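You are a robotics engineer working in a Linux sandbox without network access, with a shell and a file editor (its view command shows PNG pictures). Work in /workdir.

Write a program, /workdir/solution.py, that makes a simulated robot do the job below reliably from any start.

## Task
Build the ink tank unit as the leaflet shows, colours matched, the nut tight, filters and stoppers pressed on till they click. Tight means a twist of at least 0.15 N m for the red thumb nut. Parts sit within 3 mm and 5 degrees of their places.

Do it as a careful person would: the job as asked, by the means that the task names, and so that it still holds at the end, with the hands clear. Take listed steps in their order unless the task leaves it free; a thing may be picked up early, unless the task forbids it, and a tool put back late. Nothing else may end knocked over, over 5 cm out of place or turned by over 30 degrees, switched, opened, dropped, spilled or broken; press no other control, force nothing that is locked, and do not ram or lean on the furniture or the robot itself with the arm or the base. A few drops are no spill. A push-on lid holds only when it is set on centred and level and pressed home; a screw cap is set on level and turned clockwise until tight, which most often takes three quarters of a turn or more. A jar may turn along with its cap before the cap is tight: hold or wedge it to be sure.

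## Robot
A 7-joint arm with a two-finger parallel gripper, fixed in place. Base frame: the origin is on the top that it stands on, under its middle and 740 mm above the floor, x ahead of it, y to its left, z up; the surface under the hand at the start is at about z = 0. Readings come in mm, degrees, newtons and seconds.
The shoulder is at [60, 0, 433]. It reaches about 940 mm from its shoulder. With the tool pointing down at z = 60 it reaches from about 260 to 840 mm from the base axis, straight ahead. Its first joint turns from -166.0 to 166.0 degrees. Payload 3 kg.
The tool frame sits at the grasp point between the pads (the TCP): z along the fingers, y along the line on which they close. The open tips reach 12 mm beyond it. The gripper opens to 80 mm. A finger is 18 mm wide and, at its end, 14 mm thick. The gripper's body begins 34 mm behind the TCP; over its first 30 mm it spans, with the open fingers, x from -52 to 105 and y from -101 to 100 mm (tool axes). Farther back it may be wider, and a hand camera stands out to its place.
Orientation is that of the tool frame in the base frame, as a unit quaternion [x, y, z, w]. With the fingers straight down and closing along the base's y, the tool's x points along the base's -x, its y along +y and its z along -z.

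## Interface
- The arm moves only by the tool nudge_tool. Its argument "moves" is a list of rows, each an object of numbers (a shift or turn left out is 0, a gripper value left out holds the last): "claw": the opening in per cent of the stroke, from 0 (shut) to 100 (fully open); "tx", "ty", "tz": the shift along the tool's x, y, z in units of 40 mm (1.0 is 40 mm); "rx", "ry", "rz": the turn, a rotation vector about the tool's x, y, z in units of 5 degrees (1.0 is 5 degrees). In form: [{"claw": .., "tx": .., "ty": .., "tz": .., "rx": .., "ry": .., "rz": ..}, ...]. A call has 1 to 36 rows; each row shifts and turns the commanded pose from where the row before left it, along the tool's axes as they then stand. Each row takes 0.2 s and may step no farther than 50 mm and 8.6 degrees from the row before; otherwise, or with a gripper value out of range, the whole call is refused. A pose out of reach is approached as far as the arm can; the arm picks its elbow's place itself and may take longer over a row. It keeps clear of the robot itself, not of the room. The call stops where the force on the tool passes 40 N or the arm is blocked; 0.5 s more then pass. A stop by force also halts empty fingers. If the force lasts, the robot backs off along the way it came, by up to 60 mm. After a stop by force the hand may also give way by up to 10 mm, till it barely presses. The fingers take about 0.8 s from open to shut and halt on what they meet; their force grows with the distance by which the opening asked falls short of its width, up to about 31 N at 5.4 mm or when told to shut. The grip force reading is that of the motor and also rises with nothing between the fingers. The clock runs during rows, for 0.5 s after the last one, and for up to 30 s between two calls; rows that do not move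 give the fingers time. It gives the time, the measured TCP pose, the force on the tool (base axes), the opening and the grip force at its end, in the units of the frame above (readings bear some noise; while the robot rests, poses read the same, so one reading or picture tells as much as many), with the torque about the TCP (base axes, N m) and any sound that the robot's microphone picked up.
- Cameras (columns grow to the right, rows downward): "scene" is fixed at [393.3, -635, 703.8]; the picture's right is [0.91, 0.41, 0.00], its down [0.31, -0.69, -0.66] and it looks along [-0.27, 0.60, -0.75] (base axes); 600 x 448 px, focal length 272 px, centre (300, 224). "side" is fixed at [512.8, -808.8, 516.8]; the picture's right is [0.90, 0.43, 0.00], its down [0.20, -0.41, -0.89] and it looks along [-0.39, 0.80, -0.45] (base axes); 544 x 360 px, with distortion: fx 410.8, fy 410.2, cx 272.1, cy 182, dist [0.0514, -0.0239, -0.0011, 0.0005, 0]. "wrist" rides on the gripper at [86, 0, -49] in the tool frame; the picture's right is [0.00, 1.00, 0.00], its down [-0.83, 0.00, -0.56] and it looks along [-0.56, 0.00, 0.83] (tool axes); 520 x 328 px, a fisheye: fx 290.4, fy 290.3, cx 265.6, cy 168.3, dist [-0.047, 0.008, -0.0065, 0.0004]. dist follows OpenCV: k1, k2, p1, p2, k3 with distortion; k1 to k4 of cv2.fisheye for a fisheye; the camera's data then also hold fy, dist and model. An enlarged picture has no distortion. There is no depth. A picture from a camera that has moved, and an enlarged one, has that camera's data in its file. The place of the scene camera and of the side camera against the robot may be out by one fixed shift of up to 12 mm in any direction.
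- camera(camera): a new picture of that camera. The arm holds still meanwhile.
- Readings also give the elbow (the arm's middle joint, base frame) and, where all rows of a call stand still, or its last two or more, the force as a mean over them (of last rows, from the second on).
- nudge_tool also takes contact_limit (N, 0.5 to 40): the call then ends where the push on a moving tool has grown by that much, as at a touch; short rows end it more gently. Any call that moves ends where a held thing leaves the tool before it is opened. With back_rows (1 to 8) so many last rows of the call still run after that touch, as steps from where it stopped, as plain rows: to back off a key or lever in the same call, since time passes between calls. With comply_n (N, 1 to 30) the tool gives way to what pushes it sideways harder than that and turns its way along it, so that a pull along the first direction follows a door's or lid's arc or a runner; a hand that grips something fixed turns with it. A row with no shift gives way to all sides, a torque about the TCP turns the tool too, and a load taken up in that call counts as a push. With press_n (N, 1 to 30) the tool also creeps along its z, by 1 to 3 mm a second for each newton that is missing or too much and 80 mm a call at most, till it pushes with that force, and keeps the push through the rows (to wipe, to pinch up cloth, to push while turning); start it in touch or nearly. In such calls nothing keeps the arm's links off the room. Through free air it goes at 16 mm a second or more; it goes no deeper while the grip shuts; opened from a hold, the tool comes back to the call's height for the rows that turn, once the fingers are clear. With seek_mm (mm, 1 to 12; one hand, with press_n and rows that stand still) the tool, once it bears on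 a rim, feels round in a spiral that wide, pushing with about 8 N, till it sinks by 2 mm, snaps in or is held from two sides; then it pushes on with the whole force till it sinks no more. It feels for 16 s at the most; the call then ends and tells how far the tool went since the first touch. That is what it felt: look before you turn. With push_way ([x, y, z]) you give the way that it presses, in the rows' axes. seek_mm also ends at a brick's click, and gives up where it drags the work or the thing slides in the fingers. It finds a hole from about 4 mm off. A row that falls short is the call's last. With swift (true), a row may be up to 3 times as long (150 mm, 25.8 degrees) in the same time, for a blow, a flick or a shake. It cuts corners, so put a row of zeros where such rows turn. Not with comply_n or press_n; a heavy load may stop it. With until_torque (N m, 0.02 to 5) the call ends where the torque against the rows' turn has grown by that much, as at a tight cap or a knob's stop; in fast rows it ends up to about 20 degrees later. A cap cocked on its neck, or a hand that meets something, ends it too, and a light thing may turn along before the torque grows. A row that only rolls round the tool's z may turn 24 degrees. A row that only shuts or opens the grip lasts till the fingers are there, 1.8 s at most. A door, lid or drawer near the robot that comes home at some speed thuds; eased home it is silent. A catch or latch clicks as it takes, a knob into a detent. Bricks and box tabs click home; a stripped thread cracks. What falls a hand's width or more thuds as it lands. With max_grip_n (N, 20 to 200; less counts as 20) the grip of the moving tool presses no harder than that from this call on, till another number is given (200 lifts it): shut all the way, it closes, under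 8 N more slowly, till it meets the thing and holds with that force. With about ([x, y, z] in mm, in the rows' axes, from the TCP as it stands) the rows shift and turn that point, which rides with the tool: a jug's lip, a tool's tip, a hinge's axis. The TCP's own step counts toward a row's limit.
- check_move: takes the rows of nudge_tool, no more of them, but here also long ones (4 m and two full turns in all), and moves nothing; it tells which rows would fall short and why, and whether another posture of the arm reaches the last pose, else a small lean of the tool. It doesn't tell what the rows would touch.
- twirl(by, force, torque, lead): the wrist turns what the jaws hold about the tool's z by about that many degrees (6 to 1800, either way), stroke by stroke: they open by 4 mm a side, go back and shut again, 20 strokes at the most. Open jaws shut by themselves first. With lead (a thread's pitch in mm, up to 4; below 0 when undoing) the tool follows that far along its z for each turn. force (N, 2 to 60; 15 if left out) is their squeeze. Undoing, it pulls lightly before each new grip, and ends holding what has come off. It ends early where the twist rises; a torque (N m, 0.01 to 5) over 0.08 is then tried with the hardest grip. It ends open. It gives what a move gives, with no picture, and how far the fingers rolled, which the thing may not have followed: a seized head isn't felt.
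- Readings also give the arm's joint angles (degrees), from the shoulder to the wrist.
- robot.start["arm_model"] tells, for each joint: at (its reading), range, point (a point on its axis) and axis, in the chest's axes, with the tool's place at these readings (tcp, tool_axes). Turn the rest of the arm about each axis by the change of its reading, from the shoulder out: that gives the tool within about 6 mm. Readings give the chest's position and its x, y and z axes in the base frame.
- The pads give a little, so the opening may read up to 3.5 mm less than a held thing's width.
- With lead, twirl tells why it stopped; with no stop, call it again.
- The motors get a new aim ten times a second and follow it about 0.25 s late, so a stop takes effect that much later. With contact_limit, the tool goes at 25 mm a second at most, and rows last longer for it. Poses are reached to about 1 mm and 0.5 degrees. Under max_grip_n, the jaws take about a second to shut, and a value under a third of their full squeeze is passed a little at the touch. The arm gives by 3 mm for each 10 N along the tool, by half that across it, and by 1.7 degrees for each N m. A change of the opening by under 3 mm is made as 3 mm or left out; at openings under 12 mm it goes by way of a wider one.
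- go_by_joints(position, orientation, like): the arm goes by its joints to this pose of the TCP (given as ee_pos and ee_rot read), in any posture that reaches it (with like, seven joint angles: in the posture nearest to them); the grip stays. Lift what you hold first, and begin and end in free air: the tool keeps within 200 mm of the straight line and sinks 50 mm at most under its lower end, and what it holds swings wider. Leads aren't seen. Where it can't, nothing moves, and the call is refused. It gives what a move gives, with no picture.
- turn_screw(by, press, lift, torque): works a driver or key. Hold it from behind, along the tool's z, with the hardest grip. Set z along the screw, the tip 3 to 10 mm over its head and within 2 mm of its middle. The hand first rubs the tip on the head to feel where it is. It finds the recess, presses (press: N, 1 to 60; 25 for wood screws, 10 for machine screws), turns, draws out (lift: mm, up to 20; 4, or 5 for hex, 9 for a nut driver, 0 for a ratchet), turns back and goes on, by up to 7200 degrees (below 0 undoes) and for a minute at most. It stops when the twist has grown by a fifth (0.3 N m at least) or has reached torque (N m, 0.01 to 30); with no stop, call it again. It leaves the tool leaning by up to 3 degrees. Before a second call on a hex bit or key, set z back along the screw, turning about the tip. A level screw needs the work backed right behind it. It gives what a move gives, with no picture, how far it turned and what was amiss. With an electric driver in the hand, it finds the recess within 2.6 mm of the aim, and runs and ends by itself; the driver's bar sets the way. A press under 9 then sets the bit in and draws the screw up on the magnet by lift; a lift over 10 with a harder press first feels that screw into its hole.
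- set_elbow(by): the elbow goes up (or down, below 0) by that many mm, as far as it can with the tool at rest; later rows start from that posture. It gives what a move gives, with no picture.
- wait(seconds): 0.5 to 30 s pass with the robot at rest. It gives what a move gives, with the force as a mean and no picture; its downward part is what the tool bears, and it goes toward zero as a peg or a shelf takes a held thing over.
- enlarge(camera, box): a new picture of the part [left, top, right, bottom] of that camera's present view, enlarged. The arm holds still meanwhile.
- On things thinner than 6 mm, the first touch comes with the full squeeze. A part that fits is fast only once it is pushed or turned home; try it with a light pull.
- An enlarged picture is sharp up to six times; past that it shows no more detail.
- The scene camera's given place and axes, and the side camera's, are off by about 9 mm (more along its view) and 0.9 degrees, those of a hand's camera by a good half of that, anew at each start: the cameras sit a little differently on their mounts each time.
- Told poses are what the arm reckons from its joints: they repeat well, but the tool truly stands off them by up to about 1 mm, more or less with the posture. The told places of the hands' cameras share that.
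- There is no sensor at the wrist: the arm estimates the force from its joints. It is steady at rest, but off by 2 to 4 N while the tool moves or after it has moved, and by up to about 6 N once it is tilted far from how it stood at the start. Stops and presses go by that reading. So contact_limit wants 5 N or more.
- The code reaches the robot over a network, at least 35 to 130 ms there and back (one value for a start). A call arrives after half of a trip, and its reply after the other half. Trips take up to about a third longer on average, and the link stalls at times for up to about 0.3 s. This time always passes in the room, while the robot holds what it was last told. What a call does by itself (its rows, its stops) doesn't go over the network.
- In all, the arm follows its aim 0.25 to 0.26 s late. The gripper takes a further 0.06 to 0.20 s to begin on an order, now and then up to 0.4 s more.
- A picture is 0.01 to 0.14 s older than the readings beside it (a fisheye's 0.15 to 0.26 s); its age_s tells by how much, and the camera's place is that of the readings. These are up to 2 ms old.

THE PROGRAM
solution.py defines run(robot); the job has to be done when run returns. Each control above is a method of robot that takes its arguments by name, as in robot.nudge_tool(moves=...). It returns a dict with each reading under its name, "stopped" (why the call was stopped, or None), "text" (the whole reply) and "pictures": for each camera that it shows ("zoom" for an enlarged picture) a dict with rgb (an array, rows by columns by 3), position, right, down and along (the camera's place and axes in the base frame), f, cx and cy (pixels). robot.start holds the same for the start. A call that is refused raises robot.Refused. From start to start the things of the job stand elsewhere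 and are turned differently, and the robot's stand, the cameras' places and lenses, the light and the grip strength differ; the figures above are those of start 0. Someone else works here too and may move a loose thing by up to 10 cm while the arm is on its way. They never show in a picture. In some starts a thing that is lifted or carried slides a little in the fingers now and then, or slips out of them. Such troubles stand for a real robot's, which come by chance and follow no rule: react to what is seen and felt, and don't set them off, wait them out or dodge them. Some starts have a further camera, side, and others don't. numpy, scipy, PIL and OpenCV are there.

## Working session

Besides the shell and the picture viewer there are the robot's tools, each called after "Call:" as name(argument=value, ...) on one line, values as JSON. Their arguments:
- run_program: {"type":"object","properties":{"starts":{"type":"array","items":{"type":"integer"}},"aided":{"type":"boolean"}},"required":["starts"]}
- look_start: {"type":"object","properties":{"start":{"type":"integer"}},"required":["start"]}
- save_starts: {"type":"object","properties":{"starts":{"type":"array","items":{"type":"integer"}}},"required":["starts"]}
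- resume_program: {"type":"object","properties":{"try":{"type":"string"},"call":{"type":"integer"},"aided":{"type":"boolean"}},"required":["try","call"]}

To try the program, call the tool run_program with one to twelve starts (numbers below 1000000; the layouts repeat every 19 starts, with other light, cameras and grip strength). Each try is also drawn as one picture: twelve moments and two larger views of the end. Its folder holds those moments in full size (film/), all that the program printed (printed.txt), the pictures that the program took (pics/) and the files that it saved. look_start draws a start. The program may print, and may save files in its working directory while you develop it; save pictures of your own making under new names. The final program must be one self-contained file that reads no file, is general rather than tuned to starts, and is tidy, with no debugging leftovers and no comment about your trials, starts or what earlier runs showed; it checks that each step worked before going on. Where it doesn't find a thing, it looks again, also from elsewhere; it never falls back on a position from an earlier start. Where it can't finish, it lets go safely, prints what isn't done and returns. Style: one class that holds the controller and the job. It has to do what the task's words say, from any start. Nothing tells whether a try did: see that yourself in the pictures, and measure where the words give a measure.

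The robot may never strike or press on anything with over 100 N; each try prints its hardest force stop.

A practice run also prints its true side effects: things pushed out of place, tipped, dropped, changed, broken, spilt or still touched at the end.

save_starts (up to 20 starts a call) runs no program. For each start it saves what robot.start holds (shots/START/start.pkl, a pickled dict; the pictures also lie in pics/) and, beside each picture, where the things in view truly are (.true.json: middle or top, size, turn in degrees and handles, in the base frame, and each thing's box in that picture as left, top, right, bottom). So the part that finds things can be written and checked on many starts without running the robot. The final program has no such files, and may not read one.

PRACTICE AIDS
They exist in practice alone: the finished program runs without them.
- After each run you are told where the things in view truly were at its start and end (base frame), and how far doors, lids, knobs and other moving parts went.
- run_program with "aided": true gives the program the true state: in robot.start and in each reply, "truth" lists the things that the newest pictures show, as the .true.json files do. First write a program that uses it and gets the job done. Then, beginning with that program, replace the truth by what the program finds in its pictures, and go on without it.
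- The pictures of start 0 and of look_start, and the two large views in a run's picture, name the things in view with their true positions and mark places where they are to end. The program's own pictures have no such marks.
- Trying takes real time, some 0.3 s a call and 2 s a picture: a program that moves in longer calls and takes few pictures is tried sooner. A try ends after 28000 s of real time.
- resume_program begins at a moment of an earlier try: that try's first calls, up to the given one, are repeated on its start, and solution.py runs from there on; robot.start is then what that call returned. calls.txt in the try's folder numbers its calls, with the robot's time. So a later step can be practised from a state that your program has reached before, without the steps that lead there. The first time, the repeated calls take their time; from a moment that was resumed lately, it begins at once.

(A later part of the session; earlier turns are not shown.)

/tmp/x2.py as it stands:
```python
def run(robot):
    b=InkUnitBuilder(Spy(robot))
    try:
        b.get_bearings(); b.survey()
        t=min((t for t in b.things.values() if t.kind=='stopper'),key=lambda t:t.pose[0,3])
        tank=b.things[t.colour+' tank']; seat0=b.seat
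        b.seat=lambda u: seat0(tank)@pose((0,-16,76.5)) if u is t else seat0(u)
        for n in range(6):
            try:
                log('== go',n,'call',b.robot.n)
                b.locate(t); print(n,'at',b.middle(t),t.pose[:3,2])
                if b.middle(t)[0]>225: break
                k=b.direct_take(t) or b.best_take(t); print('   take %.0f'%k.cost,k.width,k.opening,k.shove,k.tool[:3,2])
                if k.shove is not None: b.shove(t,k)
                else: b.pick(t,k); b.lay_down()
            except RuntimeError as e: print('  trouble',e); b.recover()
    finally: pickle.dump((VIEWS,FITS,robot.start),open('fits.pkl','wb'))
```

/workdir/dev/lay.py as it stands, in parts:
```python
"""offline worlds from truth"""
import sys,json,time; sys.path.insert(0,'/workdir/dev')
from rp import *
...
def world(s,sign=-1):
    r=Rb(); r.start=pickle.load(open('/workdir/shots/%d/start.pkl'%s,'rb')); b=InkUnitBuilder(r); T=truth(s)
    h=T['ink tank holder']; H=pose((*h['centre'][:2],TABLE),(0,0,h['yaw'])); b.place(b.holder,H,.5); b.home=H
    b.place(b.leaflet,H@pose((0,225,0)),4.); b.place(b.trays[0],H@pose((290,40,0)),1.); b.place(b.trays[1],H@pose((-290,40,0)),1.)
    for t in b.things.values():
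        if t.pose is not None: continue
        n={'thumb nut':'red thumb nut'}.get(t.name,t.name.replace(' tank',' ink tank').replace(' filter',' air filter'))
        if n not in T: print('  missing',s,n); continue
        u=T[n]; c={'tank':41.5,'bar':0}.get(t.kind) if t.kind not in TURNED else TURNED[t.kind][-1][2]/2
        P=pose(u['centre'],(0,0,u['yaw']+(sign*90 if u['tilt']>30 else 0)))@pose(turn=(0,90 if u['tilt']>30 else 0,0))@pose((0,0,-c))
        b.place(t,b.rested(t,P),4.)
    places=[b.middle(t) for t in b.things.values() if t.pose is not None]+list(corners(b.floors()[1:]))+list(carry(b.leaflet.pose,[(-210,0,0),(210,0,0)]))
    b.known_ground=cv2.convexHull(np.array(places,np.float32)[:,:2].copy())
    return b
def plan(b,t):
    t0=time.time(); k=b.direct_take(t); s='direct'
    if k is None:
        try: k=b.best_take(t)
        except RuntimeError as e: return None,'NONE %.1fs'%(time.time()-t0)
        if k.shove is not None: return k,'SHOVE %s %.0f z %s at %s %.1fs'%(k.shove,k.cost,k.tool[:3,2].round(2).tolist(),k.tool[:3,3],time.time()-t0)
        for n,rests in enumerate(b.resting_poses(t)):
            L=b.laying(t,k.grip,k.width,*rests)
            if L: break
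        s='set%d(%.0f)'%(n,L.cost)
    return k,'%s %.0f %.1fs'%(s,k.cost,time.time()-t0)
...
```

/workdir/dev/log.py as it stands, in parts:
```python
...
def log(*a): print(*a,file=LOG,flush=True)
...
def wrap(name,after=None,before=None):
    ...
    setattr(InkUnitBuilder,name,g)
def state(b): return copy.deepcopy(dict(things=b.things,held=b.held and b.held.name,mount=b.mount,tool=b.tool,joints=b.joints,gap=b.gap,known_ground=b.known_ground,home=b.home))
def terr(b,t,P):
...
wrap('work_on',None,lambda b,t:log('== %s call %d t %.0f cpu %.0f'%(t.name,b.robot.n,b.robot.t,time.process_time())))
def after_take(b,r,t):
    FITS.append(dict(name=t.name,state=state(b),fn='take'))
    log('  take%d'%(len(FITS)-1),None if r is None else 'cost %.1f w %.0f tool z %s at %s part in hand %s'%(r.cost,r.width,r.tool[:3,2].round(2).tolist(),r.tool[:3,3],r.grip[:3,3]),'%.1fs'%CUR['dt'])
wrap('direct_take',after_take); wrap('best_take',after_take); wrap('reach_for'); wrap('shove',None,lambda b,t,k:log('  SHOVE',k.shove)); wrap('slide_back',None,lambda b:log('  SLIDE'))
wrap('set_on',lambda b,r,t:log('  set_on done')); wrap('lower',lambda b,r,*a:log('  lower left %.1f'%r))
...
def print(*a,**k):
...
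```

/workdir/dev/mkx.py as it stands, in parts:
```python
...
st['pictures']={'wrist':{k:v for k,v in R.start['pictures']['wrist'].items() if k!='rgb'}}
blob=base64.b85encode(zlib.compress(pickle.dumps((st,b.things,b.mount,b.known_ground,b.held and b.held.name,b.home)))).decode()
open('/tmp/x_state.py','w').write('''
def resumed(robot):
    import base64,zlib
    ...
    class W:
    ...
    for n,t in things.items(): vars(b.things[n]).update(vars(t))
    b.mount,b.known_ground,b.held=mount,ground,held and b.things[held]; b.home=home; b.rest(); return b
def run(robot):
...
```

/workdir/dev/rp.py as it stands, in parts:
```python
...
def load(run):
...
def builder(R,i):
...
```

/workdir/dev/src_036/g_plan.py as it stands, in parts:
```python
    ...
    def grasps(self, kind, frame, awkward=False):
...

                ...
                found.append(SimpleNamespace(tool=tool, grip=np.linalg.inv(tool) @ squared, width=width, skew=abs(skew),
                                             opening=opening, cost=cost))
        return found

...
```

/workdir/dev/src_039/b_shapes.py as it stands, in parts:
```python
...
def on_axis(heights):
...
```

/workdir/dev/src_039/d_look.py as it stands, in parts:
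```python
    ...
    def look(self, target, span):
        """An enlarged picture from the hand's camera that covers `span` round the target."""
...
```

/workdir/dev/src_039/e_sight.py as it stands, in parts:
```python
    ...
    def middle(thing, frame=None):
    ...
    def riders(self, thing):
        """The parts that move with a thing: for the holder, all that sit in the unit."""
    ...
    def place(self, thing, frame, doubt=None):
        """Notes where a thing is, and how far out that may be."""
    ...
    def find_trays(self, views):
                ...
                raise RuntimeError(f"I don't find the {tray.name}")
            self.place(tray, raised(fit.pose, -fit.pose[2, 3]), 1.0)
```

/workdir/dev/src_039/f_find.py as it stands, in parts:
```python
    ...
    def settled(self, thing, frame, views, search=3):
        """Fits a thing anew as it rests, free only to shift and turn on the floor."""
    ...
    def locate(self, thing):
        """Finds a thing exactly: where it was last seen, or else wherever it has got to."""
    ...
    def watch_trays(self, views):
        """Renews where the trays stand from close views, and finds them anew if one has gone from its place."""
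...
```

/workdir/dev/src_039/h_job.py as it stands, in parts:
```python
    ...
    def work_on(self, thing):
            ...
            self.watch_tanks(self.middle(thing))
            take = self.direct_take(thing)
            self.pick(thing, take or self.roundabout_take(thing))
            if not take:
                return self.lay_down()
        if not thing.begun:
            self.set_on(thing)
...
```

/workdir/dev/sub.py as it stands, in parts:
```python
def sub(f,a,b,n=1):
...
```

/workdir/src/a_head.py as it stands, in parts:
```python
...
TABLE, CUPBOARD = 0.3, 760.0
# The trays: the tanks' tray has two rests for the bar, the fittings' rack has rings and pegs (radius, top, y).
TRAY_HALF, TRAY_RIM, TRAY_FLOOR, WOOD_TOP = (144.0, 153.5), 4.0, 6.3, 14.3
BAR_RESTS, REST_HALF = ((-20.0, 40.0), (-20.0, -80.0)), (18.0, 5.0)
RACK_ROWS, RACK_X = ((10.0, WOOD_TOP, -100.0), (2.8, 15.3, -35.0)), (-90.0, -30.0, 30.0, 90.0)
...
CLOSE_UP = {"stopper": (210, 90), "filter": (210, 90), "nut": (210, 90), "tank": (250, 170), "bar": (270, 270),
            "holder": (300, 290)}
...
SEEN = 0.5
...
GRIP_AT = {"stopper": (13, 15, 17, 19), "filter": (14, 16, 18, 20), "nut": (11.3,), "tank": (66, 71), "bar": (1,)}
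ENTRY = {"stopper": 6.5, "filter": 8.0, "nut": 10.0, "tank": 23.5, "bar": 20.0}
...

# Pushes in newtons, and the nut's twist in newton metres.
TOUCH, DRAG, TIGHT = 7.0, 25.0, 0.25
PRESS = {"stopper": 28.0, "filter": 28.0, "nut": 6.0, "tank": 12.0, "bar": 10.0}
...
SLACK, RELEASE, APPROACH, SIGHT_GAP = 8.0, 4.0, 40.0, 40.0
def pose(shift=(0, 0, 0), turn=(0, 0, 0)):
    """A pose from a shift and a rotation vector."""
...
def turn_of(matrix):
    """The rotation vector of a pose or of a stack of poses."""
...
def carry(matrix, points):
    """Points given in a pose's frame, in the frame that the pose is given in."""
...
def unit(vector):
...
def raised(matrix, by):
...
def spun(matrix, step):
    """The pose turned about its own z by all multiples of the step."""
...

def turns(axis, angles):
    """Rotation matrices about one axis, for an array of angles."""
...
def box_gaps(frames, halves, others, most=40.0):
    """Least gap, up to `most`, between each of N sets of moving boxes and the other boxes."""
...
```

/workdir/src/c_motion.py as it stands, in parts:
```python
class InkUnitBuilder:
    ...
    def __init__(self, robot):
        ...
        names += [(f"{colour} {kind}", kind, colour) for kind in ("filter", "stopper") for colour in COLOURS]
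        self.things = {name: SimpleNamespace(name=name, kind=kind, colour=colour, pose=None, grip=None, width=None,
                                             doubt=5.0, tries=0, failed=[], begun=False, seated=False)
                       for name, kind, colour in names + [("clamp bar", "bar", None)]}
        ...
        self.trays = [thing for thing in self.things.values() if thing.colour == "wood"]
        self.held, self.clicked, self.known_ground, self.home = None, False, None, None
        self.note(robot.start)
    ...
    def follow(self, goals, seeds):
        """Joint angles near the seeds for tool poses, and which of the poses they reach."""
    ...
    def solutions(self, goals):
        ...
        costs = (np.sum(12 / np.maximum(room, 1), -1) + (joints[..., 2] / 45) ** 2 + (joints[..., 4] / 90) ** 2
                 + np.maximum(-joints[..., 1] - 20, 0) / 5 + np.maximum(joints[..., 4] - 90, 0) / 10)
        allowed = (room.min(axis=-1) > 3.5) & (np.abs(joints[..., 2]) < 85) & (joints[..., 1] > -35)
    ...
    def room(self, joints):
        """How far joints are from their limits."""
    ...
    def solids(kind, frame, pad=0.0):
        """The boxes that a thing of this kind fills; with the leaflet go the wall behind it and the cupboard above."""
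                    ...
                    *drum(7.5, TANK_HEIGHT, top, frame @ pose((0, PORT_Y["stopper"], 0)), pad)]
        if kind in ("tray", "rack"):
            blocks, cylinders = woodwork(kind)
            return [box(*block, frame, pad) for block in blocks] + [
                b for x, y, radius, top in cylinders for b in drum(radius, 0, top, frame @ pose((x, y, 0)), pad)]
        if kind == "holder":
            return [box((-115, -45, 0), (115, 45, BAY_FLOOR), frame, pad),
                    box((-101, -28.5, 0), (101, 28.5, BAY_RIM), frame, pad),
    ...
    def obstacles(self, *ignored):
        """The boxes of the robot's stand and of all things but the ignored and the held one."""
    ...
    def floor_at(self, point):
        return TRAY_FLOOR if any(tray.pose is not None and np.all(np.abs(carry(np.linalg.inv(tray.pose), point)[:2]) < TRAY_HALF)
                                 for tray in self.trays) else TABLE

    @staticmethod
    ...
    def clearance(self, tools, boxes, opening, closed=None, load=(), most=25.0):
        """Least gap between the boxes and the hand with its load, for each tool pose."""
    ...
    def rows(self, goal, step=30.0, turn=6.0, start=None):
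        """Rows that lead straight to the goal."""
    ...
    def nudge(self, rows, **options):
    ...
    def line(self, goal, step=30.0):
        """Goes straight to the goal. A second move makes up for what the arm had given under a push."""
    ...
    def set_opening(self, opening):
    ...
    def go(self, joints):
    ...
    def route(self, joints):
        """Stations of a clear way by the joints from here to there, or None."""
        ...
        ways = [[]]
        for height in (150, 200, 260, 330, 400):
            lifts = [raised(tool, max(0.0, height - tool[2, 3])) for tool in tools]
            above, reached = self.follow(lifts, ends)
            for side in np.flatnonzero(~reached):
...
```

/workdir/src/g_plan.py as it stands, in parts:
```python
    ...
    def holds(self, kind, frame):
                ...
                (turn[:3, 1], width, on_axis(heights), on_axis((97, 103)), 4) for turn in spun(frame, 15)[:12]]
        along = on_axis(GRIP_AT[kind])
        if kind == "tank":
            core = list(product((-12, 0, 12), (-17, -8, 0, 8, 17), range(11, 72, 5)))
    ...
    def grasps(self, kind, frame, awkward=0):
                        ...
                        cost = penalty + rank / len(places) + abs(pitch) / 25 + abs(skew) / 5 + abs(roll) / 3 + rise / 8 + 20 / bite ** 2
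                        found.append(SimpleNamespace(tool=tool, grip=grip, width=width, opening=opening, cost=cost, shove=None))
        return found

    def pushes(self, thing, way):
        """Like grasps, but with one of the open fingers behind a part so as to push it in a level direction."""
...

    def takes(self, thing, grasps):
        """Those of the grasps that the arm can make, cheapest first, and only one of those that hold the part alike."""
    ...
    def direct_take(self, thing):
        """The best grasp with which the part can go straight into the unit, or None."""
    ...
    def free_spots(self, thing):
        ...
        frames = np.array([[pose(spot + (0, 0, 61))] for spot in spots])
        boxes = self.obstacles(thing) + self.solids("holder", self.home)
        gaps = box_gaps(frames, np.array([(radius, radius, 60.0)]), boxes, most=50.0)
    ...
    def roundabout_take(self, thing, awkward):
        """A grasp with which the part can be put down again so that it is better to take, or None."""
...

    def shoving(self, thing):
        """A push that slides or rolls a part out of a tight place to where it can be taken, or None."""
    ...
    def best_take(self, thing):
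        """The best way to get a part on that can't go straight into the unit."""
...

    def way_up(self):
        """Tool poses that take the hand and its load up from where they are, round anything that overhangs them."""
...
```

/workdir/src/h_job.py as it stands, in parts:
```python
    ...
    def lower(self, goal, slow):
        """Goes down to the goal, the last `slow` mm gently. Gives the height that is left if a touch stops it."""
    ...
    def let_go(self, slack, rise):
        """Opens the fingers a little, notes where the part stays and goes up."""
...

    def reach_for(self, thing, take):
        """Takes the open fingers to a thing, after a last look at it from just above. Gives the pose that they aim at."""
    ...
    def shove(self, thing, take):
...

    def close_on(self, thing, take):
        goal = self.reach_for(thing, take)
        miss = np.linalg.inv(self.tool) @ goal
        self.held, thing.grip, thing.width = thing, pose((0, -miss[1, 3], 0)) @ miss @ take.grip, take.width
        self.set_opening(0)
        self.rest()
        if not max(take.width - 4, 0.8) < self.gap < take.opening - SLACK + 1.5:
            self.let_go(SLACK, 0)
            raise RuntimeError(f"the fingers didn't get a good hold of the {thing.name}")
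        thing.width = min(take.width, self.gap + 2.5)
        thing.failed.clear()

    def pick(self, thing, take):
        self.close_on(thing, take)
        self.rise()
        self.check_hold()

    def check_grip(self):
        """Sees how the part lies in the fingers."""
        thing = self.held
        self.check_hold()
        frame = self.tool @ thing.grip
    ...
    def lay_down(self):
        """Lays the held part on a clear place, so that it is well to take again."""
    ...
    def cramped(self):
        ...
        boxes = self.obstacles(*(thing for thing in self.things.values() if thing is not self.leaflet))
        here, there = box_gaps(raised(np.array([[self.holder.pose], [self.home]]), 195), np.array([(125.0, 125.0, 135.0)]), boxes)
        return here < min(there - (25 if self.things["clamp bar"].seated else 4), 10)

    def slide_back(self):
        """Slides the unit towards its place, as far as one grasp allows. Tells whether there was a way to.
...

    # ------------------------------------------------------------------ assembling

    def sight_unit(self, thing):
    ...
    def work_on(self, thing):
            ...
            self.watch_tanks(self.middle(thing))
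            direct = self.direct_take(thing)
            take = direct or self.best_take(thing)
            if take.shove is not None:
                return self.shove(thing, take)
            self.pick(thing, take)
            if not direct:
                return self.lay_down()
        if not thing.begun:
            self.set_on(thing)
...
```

```bash
cd /workdir && cp -r src dev/src_041 && cat > /tmp/e6.py <<'E'
import sys,re; sys.path.insert(0,'/workdir/dev')
from sub import sub
f='/workdir/src/g_plan.py'; s=open(f).read()
s=s[:s.index('    def pushes(')]+s[s.index('    def takes('):]
s=s[:s.index('    def shoving(')]+'''    def cargo(self, carrier):
        """The parts that lie on a tray or sit in the unit."""
        return self.riders(carrier) + [part for part in self.things.values() if carrier.colour == "wood" and part.kind in ENTRY
                                       and on_tray(carrier.pose, self.middle(part))]

    def tray_shifts(self, thing):
        """Small shifts of a tray that would give the hand room at a part on it or beside it, the best first."""
        found, start = [], thing.pose
        for tray, turn in product(self.trays, spun(np.eye(4), 30)):
            before, cargo = tray.pose, self.cargo(tray)
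            shift = pose(tray.home[:3, 3] + TRAY_PLAY * turn[:3, 0] - before[:3, 3])
            if not on_tray(before, self.middle(thing), 40) or not self.clear_steps(tray, np.array([np.eye(4), shift])).all():
                continue
            tray.pose, thing.pose = shift @ before, shift @ start if any(part is thing for part in cargo) else start
            takes = self.takes(thing, self.grasps(thing.kind, thing.pose, 1))
            tray.pose, thing.pose = before, start
            if takes:
                found.append((takes[0].cost + 10 / len(takes), tray, shift[:3, 3]))
        return [option[1:] for option in sorted(found, key=lambda option: option[0])]

    def clear_steps(self, thing, steps):
        """After which of some moves, the first of them none, the unit or a tray is clear of the things round it."""
        frames, halves = (np.array(column) for column in zip(*self.solids(thing.kind, thing.pose)[:4]))
        gaps = box_gaps(steps[:, None] @ frames, halves, self.obstacles(thing, *self.cargo(thing)))
        return gaps > min(gaps[0], 0) - 4

'''+s[s.index('    def way_up('):]
s=s.replace(", cost=cost, shove=None)",", cost=cost)")
s=s.replace('''        along = on_axis(GRIP_AT[kind])
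''','''        if kind in ("tray", "rack"):
            rims = [np.array([np.insert([share, 1], axis, side) for side in (-1, 1) for share in np.linspace(-0.8, 0.8, 9)])
                    * (*np.subtract(TRAY_HALF, TRAY_RIM / 2), WOOD_TOP) for axis in (0, 1)]
            return [(frame[:3, axis], TRAY_RIM, rim, rim - (0, 0, 3), 0) for axis, rim in enumerate(rims)]
        along = on_axis(GRIP_AT[kind])
''').replace('self.solids("holder", self.home)','self.solids("holder", self.holder.home)')
open(f,'w').write(s)
sub('A','''TRAY_HALF, TRAY_RIM, TRAY_FLOOR, WOOD_TOP = (144.0, 153.5), 4.0, 6.3, 14.3
''','''TRAY_HALF, TRAY_RIM, TRAY_FLOOR, WOOD_TOP = (144.0, 153.5), 4.0, 6.3, 14.3
''')
sub('A','''
# Pushes in newtons''','''# How far a tray may be slid from its place to make room for the hand.
TRAY_PLAY = 35.0

# Pushes in newtons''')
sub('A','''def turns(axis''','''def on_tray(frame, point, margin=0.0):
    return np.all(np.abs(carry(np.linalg.inv(frame), point)[:2]) < np.add(TRAY_HALF, margin))


def turns(axis''')
sub('C','''        return TRAY_FLOOR if any(tray.pose is not None and np.all(np.abs(carry(np.linalg.inv(tray.pose), point)[:2]) < TRAY_HALF)
                                 for tray in self.trays) else TABLE
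''','''        return TRAY_FLOOR if any(tray.pose is not None and on_tray(tray.pose, point) for tray in self.trays) else TABLE
''')
sub('C','''pose=None, grip=None, width=None,
                                             doubt=5.0,''','''pose=None, home=None, grip=None,
                                             width=None, doubt=5.0,''')
sub('C','''self.held, self.clicked, self.known_ground, self.home = None, False, None, None''','''self.held, self.clicked, self.known_ground = None, False, None''')
sub('C','np.maximum(joints[..., 4] - 90, 0) / 10)','np.maximum(np.abs(joints[..., 4]) - 90, 0) / 10)')
sub('C','''        for height in (150, 200, 260, 330, 400):
            lifts = [raised(tool, max(0.0, height - tool[2, 3])) for tool in tools]
''','''        for out, height in product((0, 90), (150, 200, 260, 330, 400)):
            lifts = [pose((*out * unit(tool[:2, 3] - self.pivots[0, :2]), max(0.0, height - tool[2, 3]))) @ tool for tool in tools]
''')
sub('E','''            self.place(tray, raised(fit.pose, -fit.pose[2, 3]), 1.0)
''','''            self.place(tray, raised(fit.pose, -fit.pose[2, 3]), 1.0)
            if tray.home is None or np.linalg.norm((tray.pose - tray.home)[:3, 3]) > TRAY_PLAY + 10:
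                tray.home = tray.pose
''')
sub('F','self.known_ground, self.home =','self.known_ground, self.holder.home =')
f='/workdir/src/h_job.py'; s=open(f).read()
s=s[:s.index('    def reach_for(')]+'''    def close_on(self, thing, take):
        """Shuts the fingers on a thing, after a last look at it from just above."""
        thing.failed.append(take.tool)
        self.set_opening(take.opening)
        self.go(take.joints)
        before = thing.pose
        if thing.colour == "wood":
            self.watch_trays([self.look(take.tool[:3, 3], 250)])
        else:
            fit = self.settled(thing, before, [self.look(self.middle(thing), CLOSE_UP[thing.kind][1])])
            if fit.views and fit.share < SEEN - 0.1:
                raise RuntimeError(f"the {thing.name} is no longer where it was")
            self.place(thing, fit.pose)
        change = thing.pose @ np.linalg.inv(before)
        goal = change @ take.tool
        if np.linalg.norm(turn_of(change)) > 8 or np.linalg.norm((goal - take.tool)[:3, 3]) > 4:
            raise RuntimeError(f"the {thing.name} has shifted")
        self.line(change @ take.start)
        if self.lower(goal, 4.0) > 3.0:
            raise RuntimeError(f"something was in the way of the fingers at the {thing.name}")
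'''+s[s.index('        miss = np.linalg.inv(self.tool) @ goal'):]
s=s[:s.index('    def slide_back(')]+'''    def slide(self, thing, way, turn=np.zeros(3)):
        """Slides the unit or a tray as far along a way as one grasp allows. Tells whether there was such a grasp."""
        start, cargo, grasps, plans = thing.pose, self.cargo(thing), self.grasps(thing.kind, thing.pose), []
        steps = np.array([pose(start[:3, 3] + share * way, share * turn) @ pose(-start[:3, 3]) for share in np.linspace(0, 1, 11)])
        boxes, free = self.obstacles(thing, *cargo), self.clear_steps(thing, steps)
        for grasp in grasps:
            grasp.cost += abs(np.cross((grasp.tool - start)[:3, 3], unit(way))[2]) / 20
        for take in self.takes(thing, grasps)[:40]:
            tools = steps @ take.tool
            clear = free & (self.clearance(tools, boxes, take.opening) > 1) & self.follow(tools, take.joints)[1]
            count = np.argmin(np.append(clear, False))
            if (count - 1) / 10 * np.linalg.norm(way) > 12:
                plans.append((take.cost - count, take, steps[count - 1]))
        if plans:
            _, take, change = min(plans, key=lambda plan: plan[0])
            try:
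                self.close_on(thing, take)
                self.nudge(self.rows(change @ self.tool, 4.0), contact_limit=DRAG)
            finally:
                if self.held:
                    self.let_go(SLACK, APPROACH)
                for part in cargo * (thing is not self.holder):
                    part.pose = thing.pose @ np.linalg.inv(start) @ part.pose
        return bool(plans)

    def slide_back(self):
        """Slides the unit towards its place. Tells whether there was a way to.

        The hand goes a little farther, as the unit lags behind it. It doesn't turn the unit by the nut.
        """
        holder = self.holder
        way = (holder.home - holder.pose)[:3, 3] * (1, 1, 0)
        turn = turn_of(holder.home @ np.linalg.inv(holder.pose)) * (not self.things["thumb nut"].begun)
        holder.tries, holder.doubt = holder.tries + 1, 5.0
        slid = self.slide(holder, way + 15 * unit(way), turn)
        self.locate(holder)
        return slid

'''+s[s.index('    # ------------------------------------------------------------------ assembling'):]
s=s.replace('[self.home]','[self.holder.home]')
s=s.replace('''            direct = self.direct_take(thing)
            take = direct or self.best_take(thing)
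            if take.shove is not None:
                return self.shove(thing, take)
            self.pick(thing, take)
            if not direct:
                return self.lay_down()
''','''            take = self.direct_take(thing)
            if not take:
                return self.make_ready(thing)
            self.pick(thing, take)
''')
s=s.replace('''    # ------------------------------------------------------------------ assembling
''','''    def make_ready(self, thing):
        """Gets a part that can't go straight into the unit a step on: lays it anew, or slides a tray to make room."""
        take = self.roundabout_take(thing, 0) or self.roundabout_take(thing, 1)
        if not take and any(self.slide(tray, way) for tray, way in self.tray_shifts(thing)):
            return
        take = take or self.roundabout_take(thing, 2)
        if not take:
            raise RuntimeError(f"I find no way to take the {thing.name}")
        self.pick(thing, take)
        self.lay_down()

    # ------------------------------------------------------------------ assembling
''')
open(f,'w').write(s)
# dev tools
f='/workdir/dev/log.py'; s=open(f).read()
s=s.replace(",home=b.home))","))").replace("wrap('best_take',after_take); wrap('reach_for'); wrap('shove',None,lambda b,t,k:log('  SHOVE',k.shove))","wrap('roundabout_take',after_take); wrap('close_on'); wrap('tray_shifts',lambda b,r,t:log('  shifts',[x[1] for x in r],'%.1fs'%CUR['dt']))").replace("def after_take(b,r,t):","def after_take(b,r,t,*a):").replace("wrap('slide_back',None,lambda b:log('  SLIDE'))","wrap('slide',None,lambda b,t,w,*a:log('  SLIDE',t.name,w))")
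open(f,'w').write(s)
f='/workdir/dev/rp.py'; s=open(f).read()
s=re.sub(r"    b.home=s.get.*\n","    for t in [b.holder]+b.trays:\n        if t.home is None: t.home=s['home'] if t is b.holder and s.get('home') is not None else t.pose\n",s); open(f,'w').write(s)
f='/workdir/dev/lay.py'; s=open(f).read()
s=s.replace("; b.home=H","").replace("    for t in b.things.values():\n        if t.pose is not None: continue","    for t in b.things.values():\n        t.home=t.pose\n        if t.pose is not None: continue")
s=s[:s.index("        try: k=b.best_take")]+'''        k=b.roundabout_take(t,0) or b.roundabout_take(t,1); lv=''
        if not k:
            S=b.tray_shifts(t)
            if S: return SimpleNamespace(cost=0),'SHOVE %s %.1fs'%([x[1][:2].round().tolist() for x in S],time.time()-t0)
            k=b.roundabout_take(t,2); lv='LEVEL2 '
        if not k: return None,'NONE %.1fs'%(time.time()-t0)
'''+s[s.index("        for n,rests in enumerate"):].replace("s='set%d","s=lv+'set%d")
open(f,'w').write(s)
f='/workdir/dev/mkx.py'; s=open(f).read(); s=s.replace(",b.home)",",None)").replace("; b.home=home",""); open(f,'w').write(s)
f='/tmp/x2.py'; s=open(f).read()
s=s[:s.index("                k=b.direct")]+"                b.make_ready(t)\n"+s[s.index("            except RuntimeError"):]; open(f,'w').write(s)
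E
python3 /tmp/e6.py; grep -n "self.home" src/*; cat > /tmp/v7.py <<'E'
import sys; sys.path.insert(0,'/workdir/dev')
from why import *
for run,i,n in (('041_start29',66,'yellow stopper'),('041_start5',33,'magenta stopper')):
  R=load(run); b=builder(R,i); t=b.things[n]; print(plan(b,t)[1])
b.gap=40
for a,e in (([-52.4,13,-2.5,166.3,-140.1,-.7,-74.5],[-9.9,30.4,-16.2,165,-22.5,27.6,-3]),([-2.1,-20.2,-10,160.9,-1.4,55.2,-170],[-52.2,13,-2.9,166.3,-140,-1,-75])):
  b.joints=np.array(a,float); t0=time.time(); print(b.route(np.array(e,float)),time.time()-t0)
E
python3 /tmp/v7.py
```

```text
SHOVE [[18.0, 30.0], [18.0, -30.0]] 7.7s
SHOVE [[30.0, 17.0], [18.0, 30.0], [0.0, 35.0], [35.0, 0.0]] 5.7s
[array([ -52.4,   13. ,   -2.5,  166.3, -140.1,   -0.7,  -74.5]), array([  -6.2,   20.9,  -43.1,  153. , -128.1,  -17.9,  -77.6]), array([-11.3,  13.3, -20.8, 158. , -23.2,  50.3, -11.6]), array([ -9.9,  30.4, -16.2, 165. , -22.5,  27.6,  -3. ])] 0.3660166263580322
[array([  -2.1,  -20.2,  -10. ,  160.9,   -1.4,   55.2, -170. ]), array([  -0.3,   -4.7,  -11. ,  144.9,    1.7,   55.9, -172.2]), array([  13.6,   15.9,  -60. ,  150.6, -146.1,  -25.2,  -56.7]), array([ -52.2,   13. ,   -2.9,  166.3, -140. ,   -1. ,  -75. ])] 0.35587620735168457
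```

```bash
cd /workdir && ls && wc -l src/* && cat mk.sh && cat /tmp/x2.py; cat dev/log.py; cat dev/g.sh
```

```text
__pycache__
dev
mk.sh
pics
runs
shots
solution.py
src
start0
truth.py
   207 src/a_head.py
   224 src/b_shapes.py
   301 src/c_motion.py
    48 src/d_look.py
   241 src/e_sight.py
   169 src/f_find.py
   267 src/g_plan.py
   373 src/h_job.py
  1830 total
#!/bin/bash
cd /workdir; cat src/[a-y]_*.py "$@" > solution.py; python3 -m py_compile solution.py
def run(robot):
    b=InkUnitBuilder(Spy(robot))
    try:
        b.get_bearings(); b.survey()
        t=min((t for t in b.things.values() if t.kind=='stopper'),key=lambda t:t.pose[0,3])
        tank=b.things[t.colour+' tank']; seat0=b.seat
        b.seat=lambda u: seat0(tank)@pose((0,-16,76.5)) if u is t else seat0(u)
        for n in range(6):
            try:
                log('== go',n,'call',b.robot.n)
                b.locate(t); print(n,'at',b.middle(t),t.pose[:3,2])
                if b.middle(t)[0]>225: break
                b.make_ready(t)
            except RuntimeError as e: print('  trouble',e); b.recover()
    finally: pickle.dump((VIEWS,FITS,robot.start),open('fits.pkl','wb'))


# ---- practice harness
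import time,pickle,copy,sys,traceback
np.set_printoptions(precision=1,suppress=True,linewidth=200)
LOG=open('log.txt','w'); FITS=[]; VIEWS=[]; CUR={}
def log(*a): print(*a,file=LOG,flush=True)
class Spy:
    def __init__(s,r): s.r=r; s.n=0; s.truth={}; s.t=0
    def __getattr__(s,k):
        a=getattr(s.r,k)
        if k in('start','Refused'): return a
        def call(**kw):
            s.n+=1
            try: r=a(**kw)
            except s.r.Refused as e: log('   #%d'%s.n,k,'REFUSED',e); s.n-=1; raise
            if k=='check_move':
                if 'short' in r['text']: log('   #%d'%s.n,k,r['text'][:150])
                return r
            s.t=r.get('time',s.t)
            for t in r.get('truth',[]) or []: s.truth[t['name']]=t
            if k=='enlarge': s.rgb=r['pictures']['zoom']['rgb']; return r
            extra=[l for l in r['text'].split('\n') if l.strip() and not l.startswith(('time','ee_','force:','ft_','finger','gripper_','joint a','joints allow','mean force','elbow','chest','truth'))]
            opts={q:v for q,v in kw.items() if q in('contact_limit','press_n','seek_mm','by')}
            if opts or r['stopped'] or 'sound' in r['text'] or 'heard' in r['text'] or 'out of reach' in r['text'] or (k=='nudge_tool' and kw['moves'][0].get('claw')==0) or 0:
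                log('   #%d'%s.n,k,opts,np.array(r['ee_pos']),'F',np.array(r['force']),'gap',r['finger_gap'],np.array(r['joint angles']).round() if k=='twirl' or r['stopped'] and 'limit' in r['stopped'] else '',' | '.join(extra).split('; the commanded')[0][:260],repr(r['heard']) if 'heard' in r else '')
            return r
        return call
def wrap(name,after=None,before=None):
    f=getattr(InkUnitBuilder,name)
    def g(self,*a,**k):
        if before: before(self,*a,**k)
        t0=time.process_time(); old=CUR.get('in'); CUR['in']=name if name not in('fit','sightings','settled','look') else old
        try: r=f(self,*a,**k)
        finally: CUR['in']=old
        CUR['dt']=time.process_time()-t0
        if after: after(self,r,*a,**k)
        return r
    setattr(InkUnitBuilder,name,g)
def state(b): return copy.deepcopy(dict(things=b.things,held=b.held and b.held.name,mount=b.mount,tool=b.tool,joints=b.joints,gap=b.gap,known_ground=b.known_ground))
def terr(b,t,P):
    n={'holder':'ink tank holder','thumb nut':'red thumb nut'}.get(t.name,t.name.replace(' tank',' ink tank').replace(' filter',' air filter'))
    u=b.robot.truth.get(n)
    if not u or t.kind=='leaflet': return ''
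    c=carry(P,(0,0,{'tank':41.5,'bar':0,'holder':52.5}.get(t.kind) if t.kind not in TURNED else TURNED[t.kind][-1][2]/2))
    return 'err %s'%(c-u['centre'])
def after_look(b,v,*a):
    v.id=len(VIEWS); VIEWS.append(dict(png=cv2.imencode('.jpg',b.robot.rgb,[1,98,cv2.IMWRITE_JPEG_SAMPLING_FACTOR,cv2.IMWRITE_JPEG_SAMPLING_FACTOR_444])[1],told=v.told,tool=v.tool,hand=v.hand,f=v.f,centre=v.centre,tag=CUR.get('in')))
wrap('look',after_look)
def after_fit(b,r,t,guess,views,*a,**k):
    if CUR.get('s') or t.kind=='fingers': return
    FITS.append(dict(name=t.name,views=[v.id for v in views],guess=guess,pose=r.pose,args=a,kw=k,state=state(b),tag=CUR.get('in'),fn='fit'))
    d=r.pose@np.linalg.inv(guess)
    log('  fit%d'%(len(FITS)-1),CUR.get('in'),t.name,'share %.2f ev %.1f'%(r.share,r.evidence),'moved',b.middle(t,r.pose)-b.middle(t,guess),turn_of(d),terr(b,t,r.pose))
wrap('fit',after_fit)
def after_s(b,F,t,views,*a,**k):
    CUR['s']=0; FITS.append(dict(name=t.name,views=[v.id for v in views],pose=F[0].pose if F else None,args=a,kw=k,state=state(b),tag=CUR.get('in'),fn='sightings'))
    log('  sight%d'%(len(FITS)-1),CUR.get('in'),t.name,['%.2f/%.1f'%(f.share,f.evidence) for f in F[:3]],*([b.middle(t,F[0].pose),'axis',F[0].pose[:3,2],terr(b,t,F[0].pose)] if F else []),'%.1fs'%CUR['dt'])
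wrap('sightings',after_s,lambda *a,**k:CUR.update(s=1))
for n in('get_bearings','survey','examine','locate','check_grip','sight_unit','watch_tanks','search','come_over'): wrap(n)
wrap('mount_by_fingers',lambda b,r:log('fingers',r[0]))
wrap('work_on',None,lambda b,t:log('== %s call %d t %.0f cpu %.0f'%(t.name,b.robot.n,b.robot.t,time.process_time())))
def after_take(b,r,t,*a):
    FITS.append(dict(name=t.name,state=state(b),fn='take'))
    log('  take%d'%(len(FITS)-1),None if r is None else 'cost %.1f w %.0f tool z %s at %s part in hand %s'%(r.cost,r.width,r.tool[:3,2].round(2).tolist(),r.tool[:3,3],r.grip[:3,3]),'%.1fs'%CUR['dt'])
wrap('direct_take',after_take); wrap('roundabout_take',after_take); wrap('close_on'); wrap('tray_shifts',lambda b,r,t:log('  shifts',[x[1] for x in r],'%.1fs'%CUR['dt'])); wrap('slide',None,lambda b,t,w,*a:log('  SLIDE',t.name,w))
wrap('set_on',lambda b,r,t:log('  set_on done')); wrap('lower',lambda b,r,*a:log('  lower left %.1f'%r))
wrap('height_on_seat',lambda b,r,t:log('  height',r))
wrap('lay_down',lambda b,r:log('  laid'))
wrap('route',lambda b,r,j:r is None and log('  NO ROUTE',b.joints,j))
wrap('recover',None,lambda b:log('  RECOVER'))
wrap('face',lambda b,r,*a,**k:r or log('  NO FACE',a[:2]))
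_print=print
def print(*a,**k):
    _print(*a,**k)
    if not k: log('!!',*a)
def run(robot):
    b=InkUnitBuilder(Spy(robot))
    try: b.build()
    finally:
        log('end t %.0f cpu %.0f calls %d'%(b.robot.t,time.process_time(),b.robot.n))
        pickle.dump((VIEWS,FITS,robot.start),open('fits.pkl','wb'))
#!/bin/bash
# short digest of run logs
for d in /workdir/runs/$1*; do echo "#### $(basename $d)"; grep -E "!!|NO ROUTE|NO FACE|REFUSED|laid|^end|search|passed its|blocked|thud" $d/log.txt | grep -v "sight.* search" | cut -c1-${2:-170}; done
```

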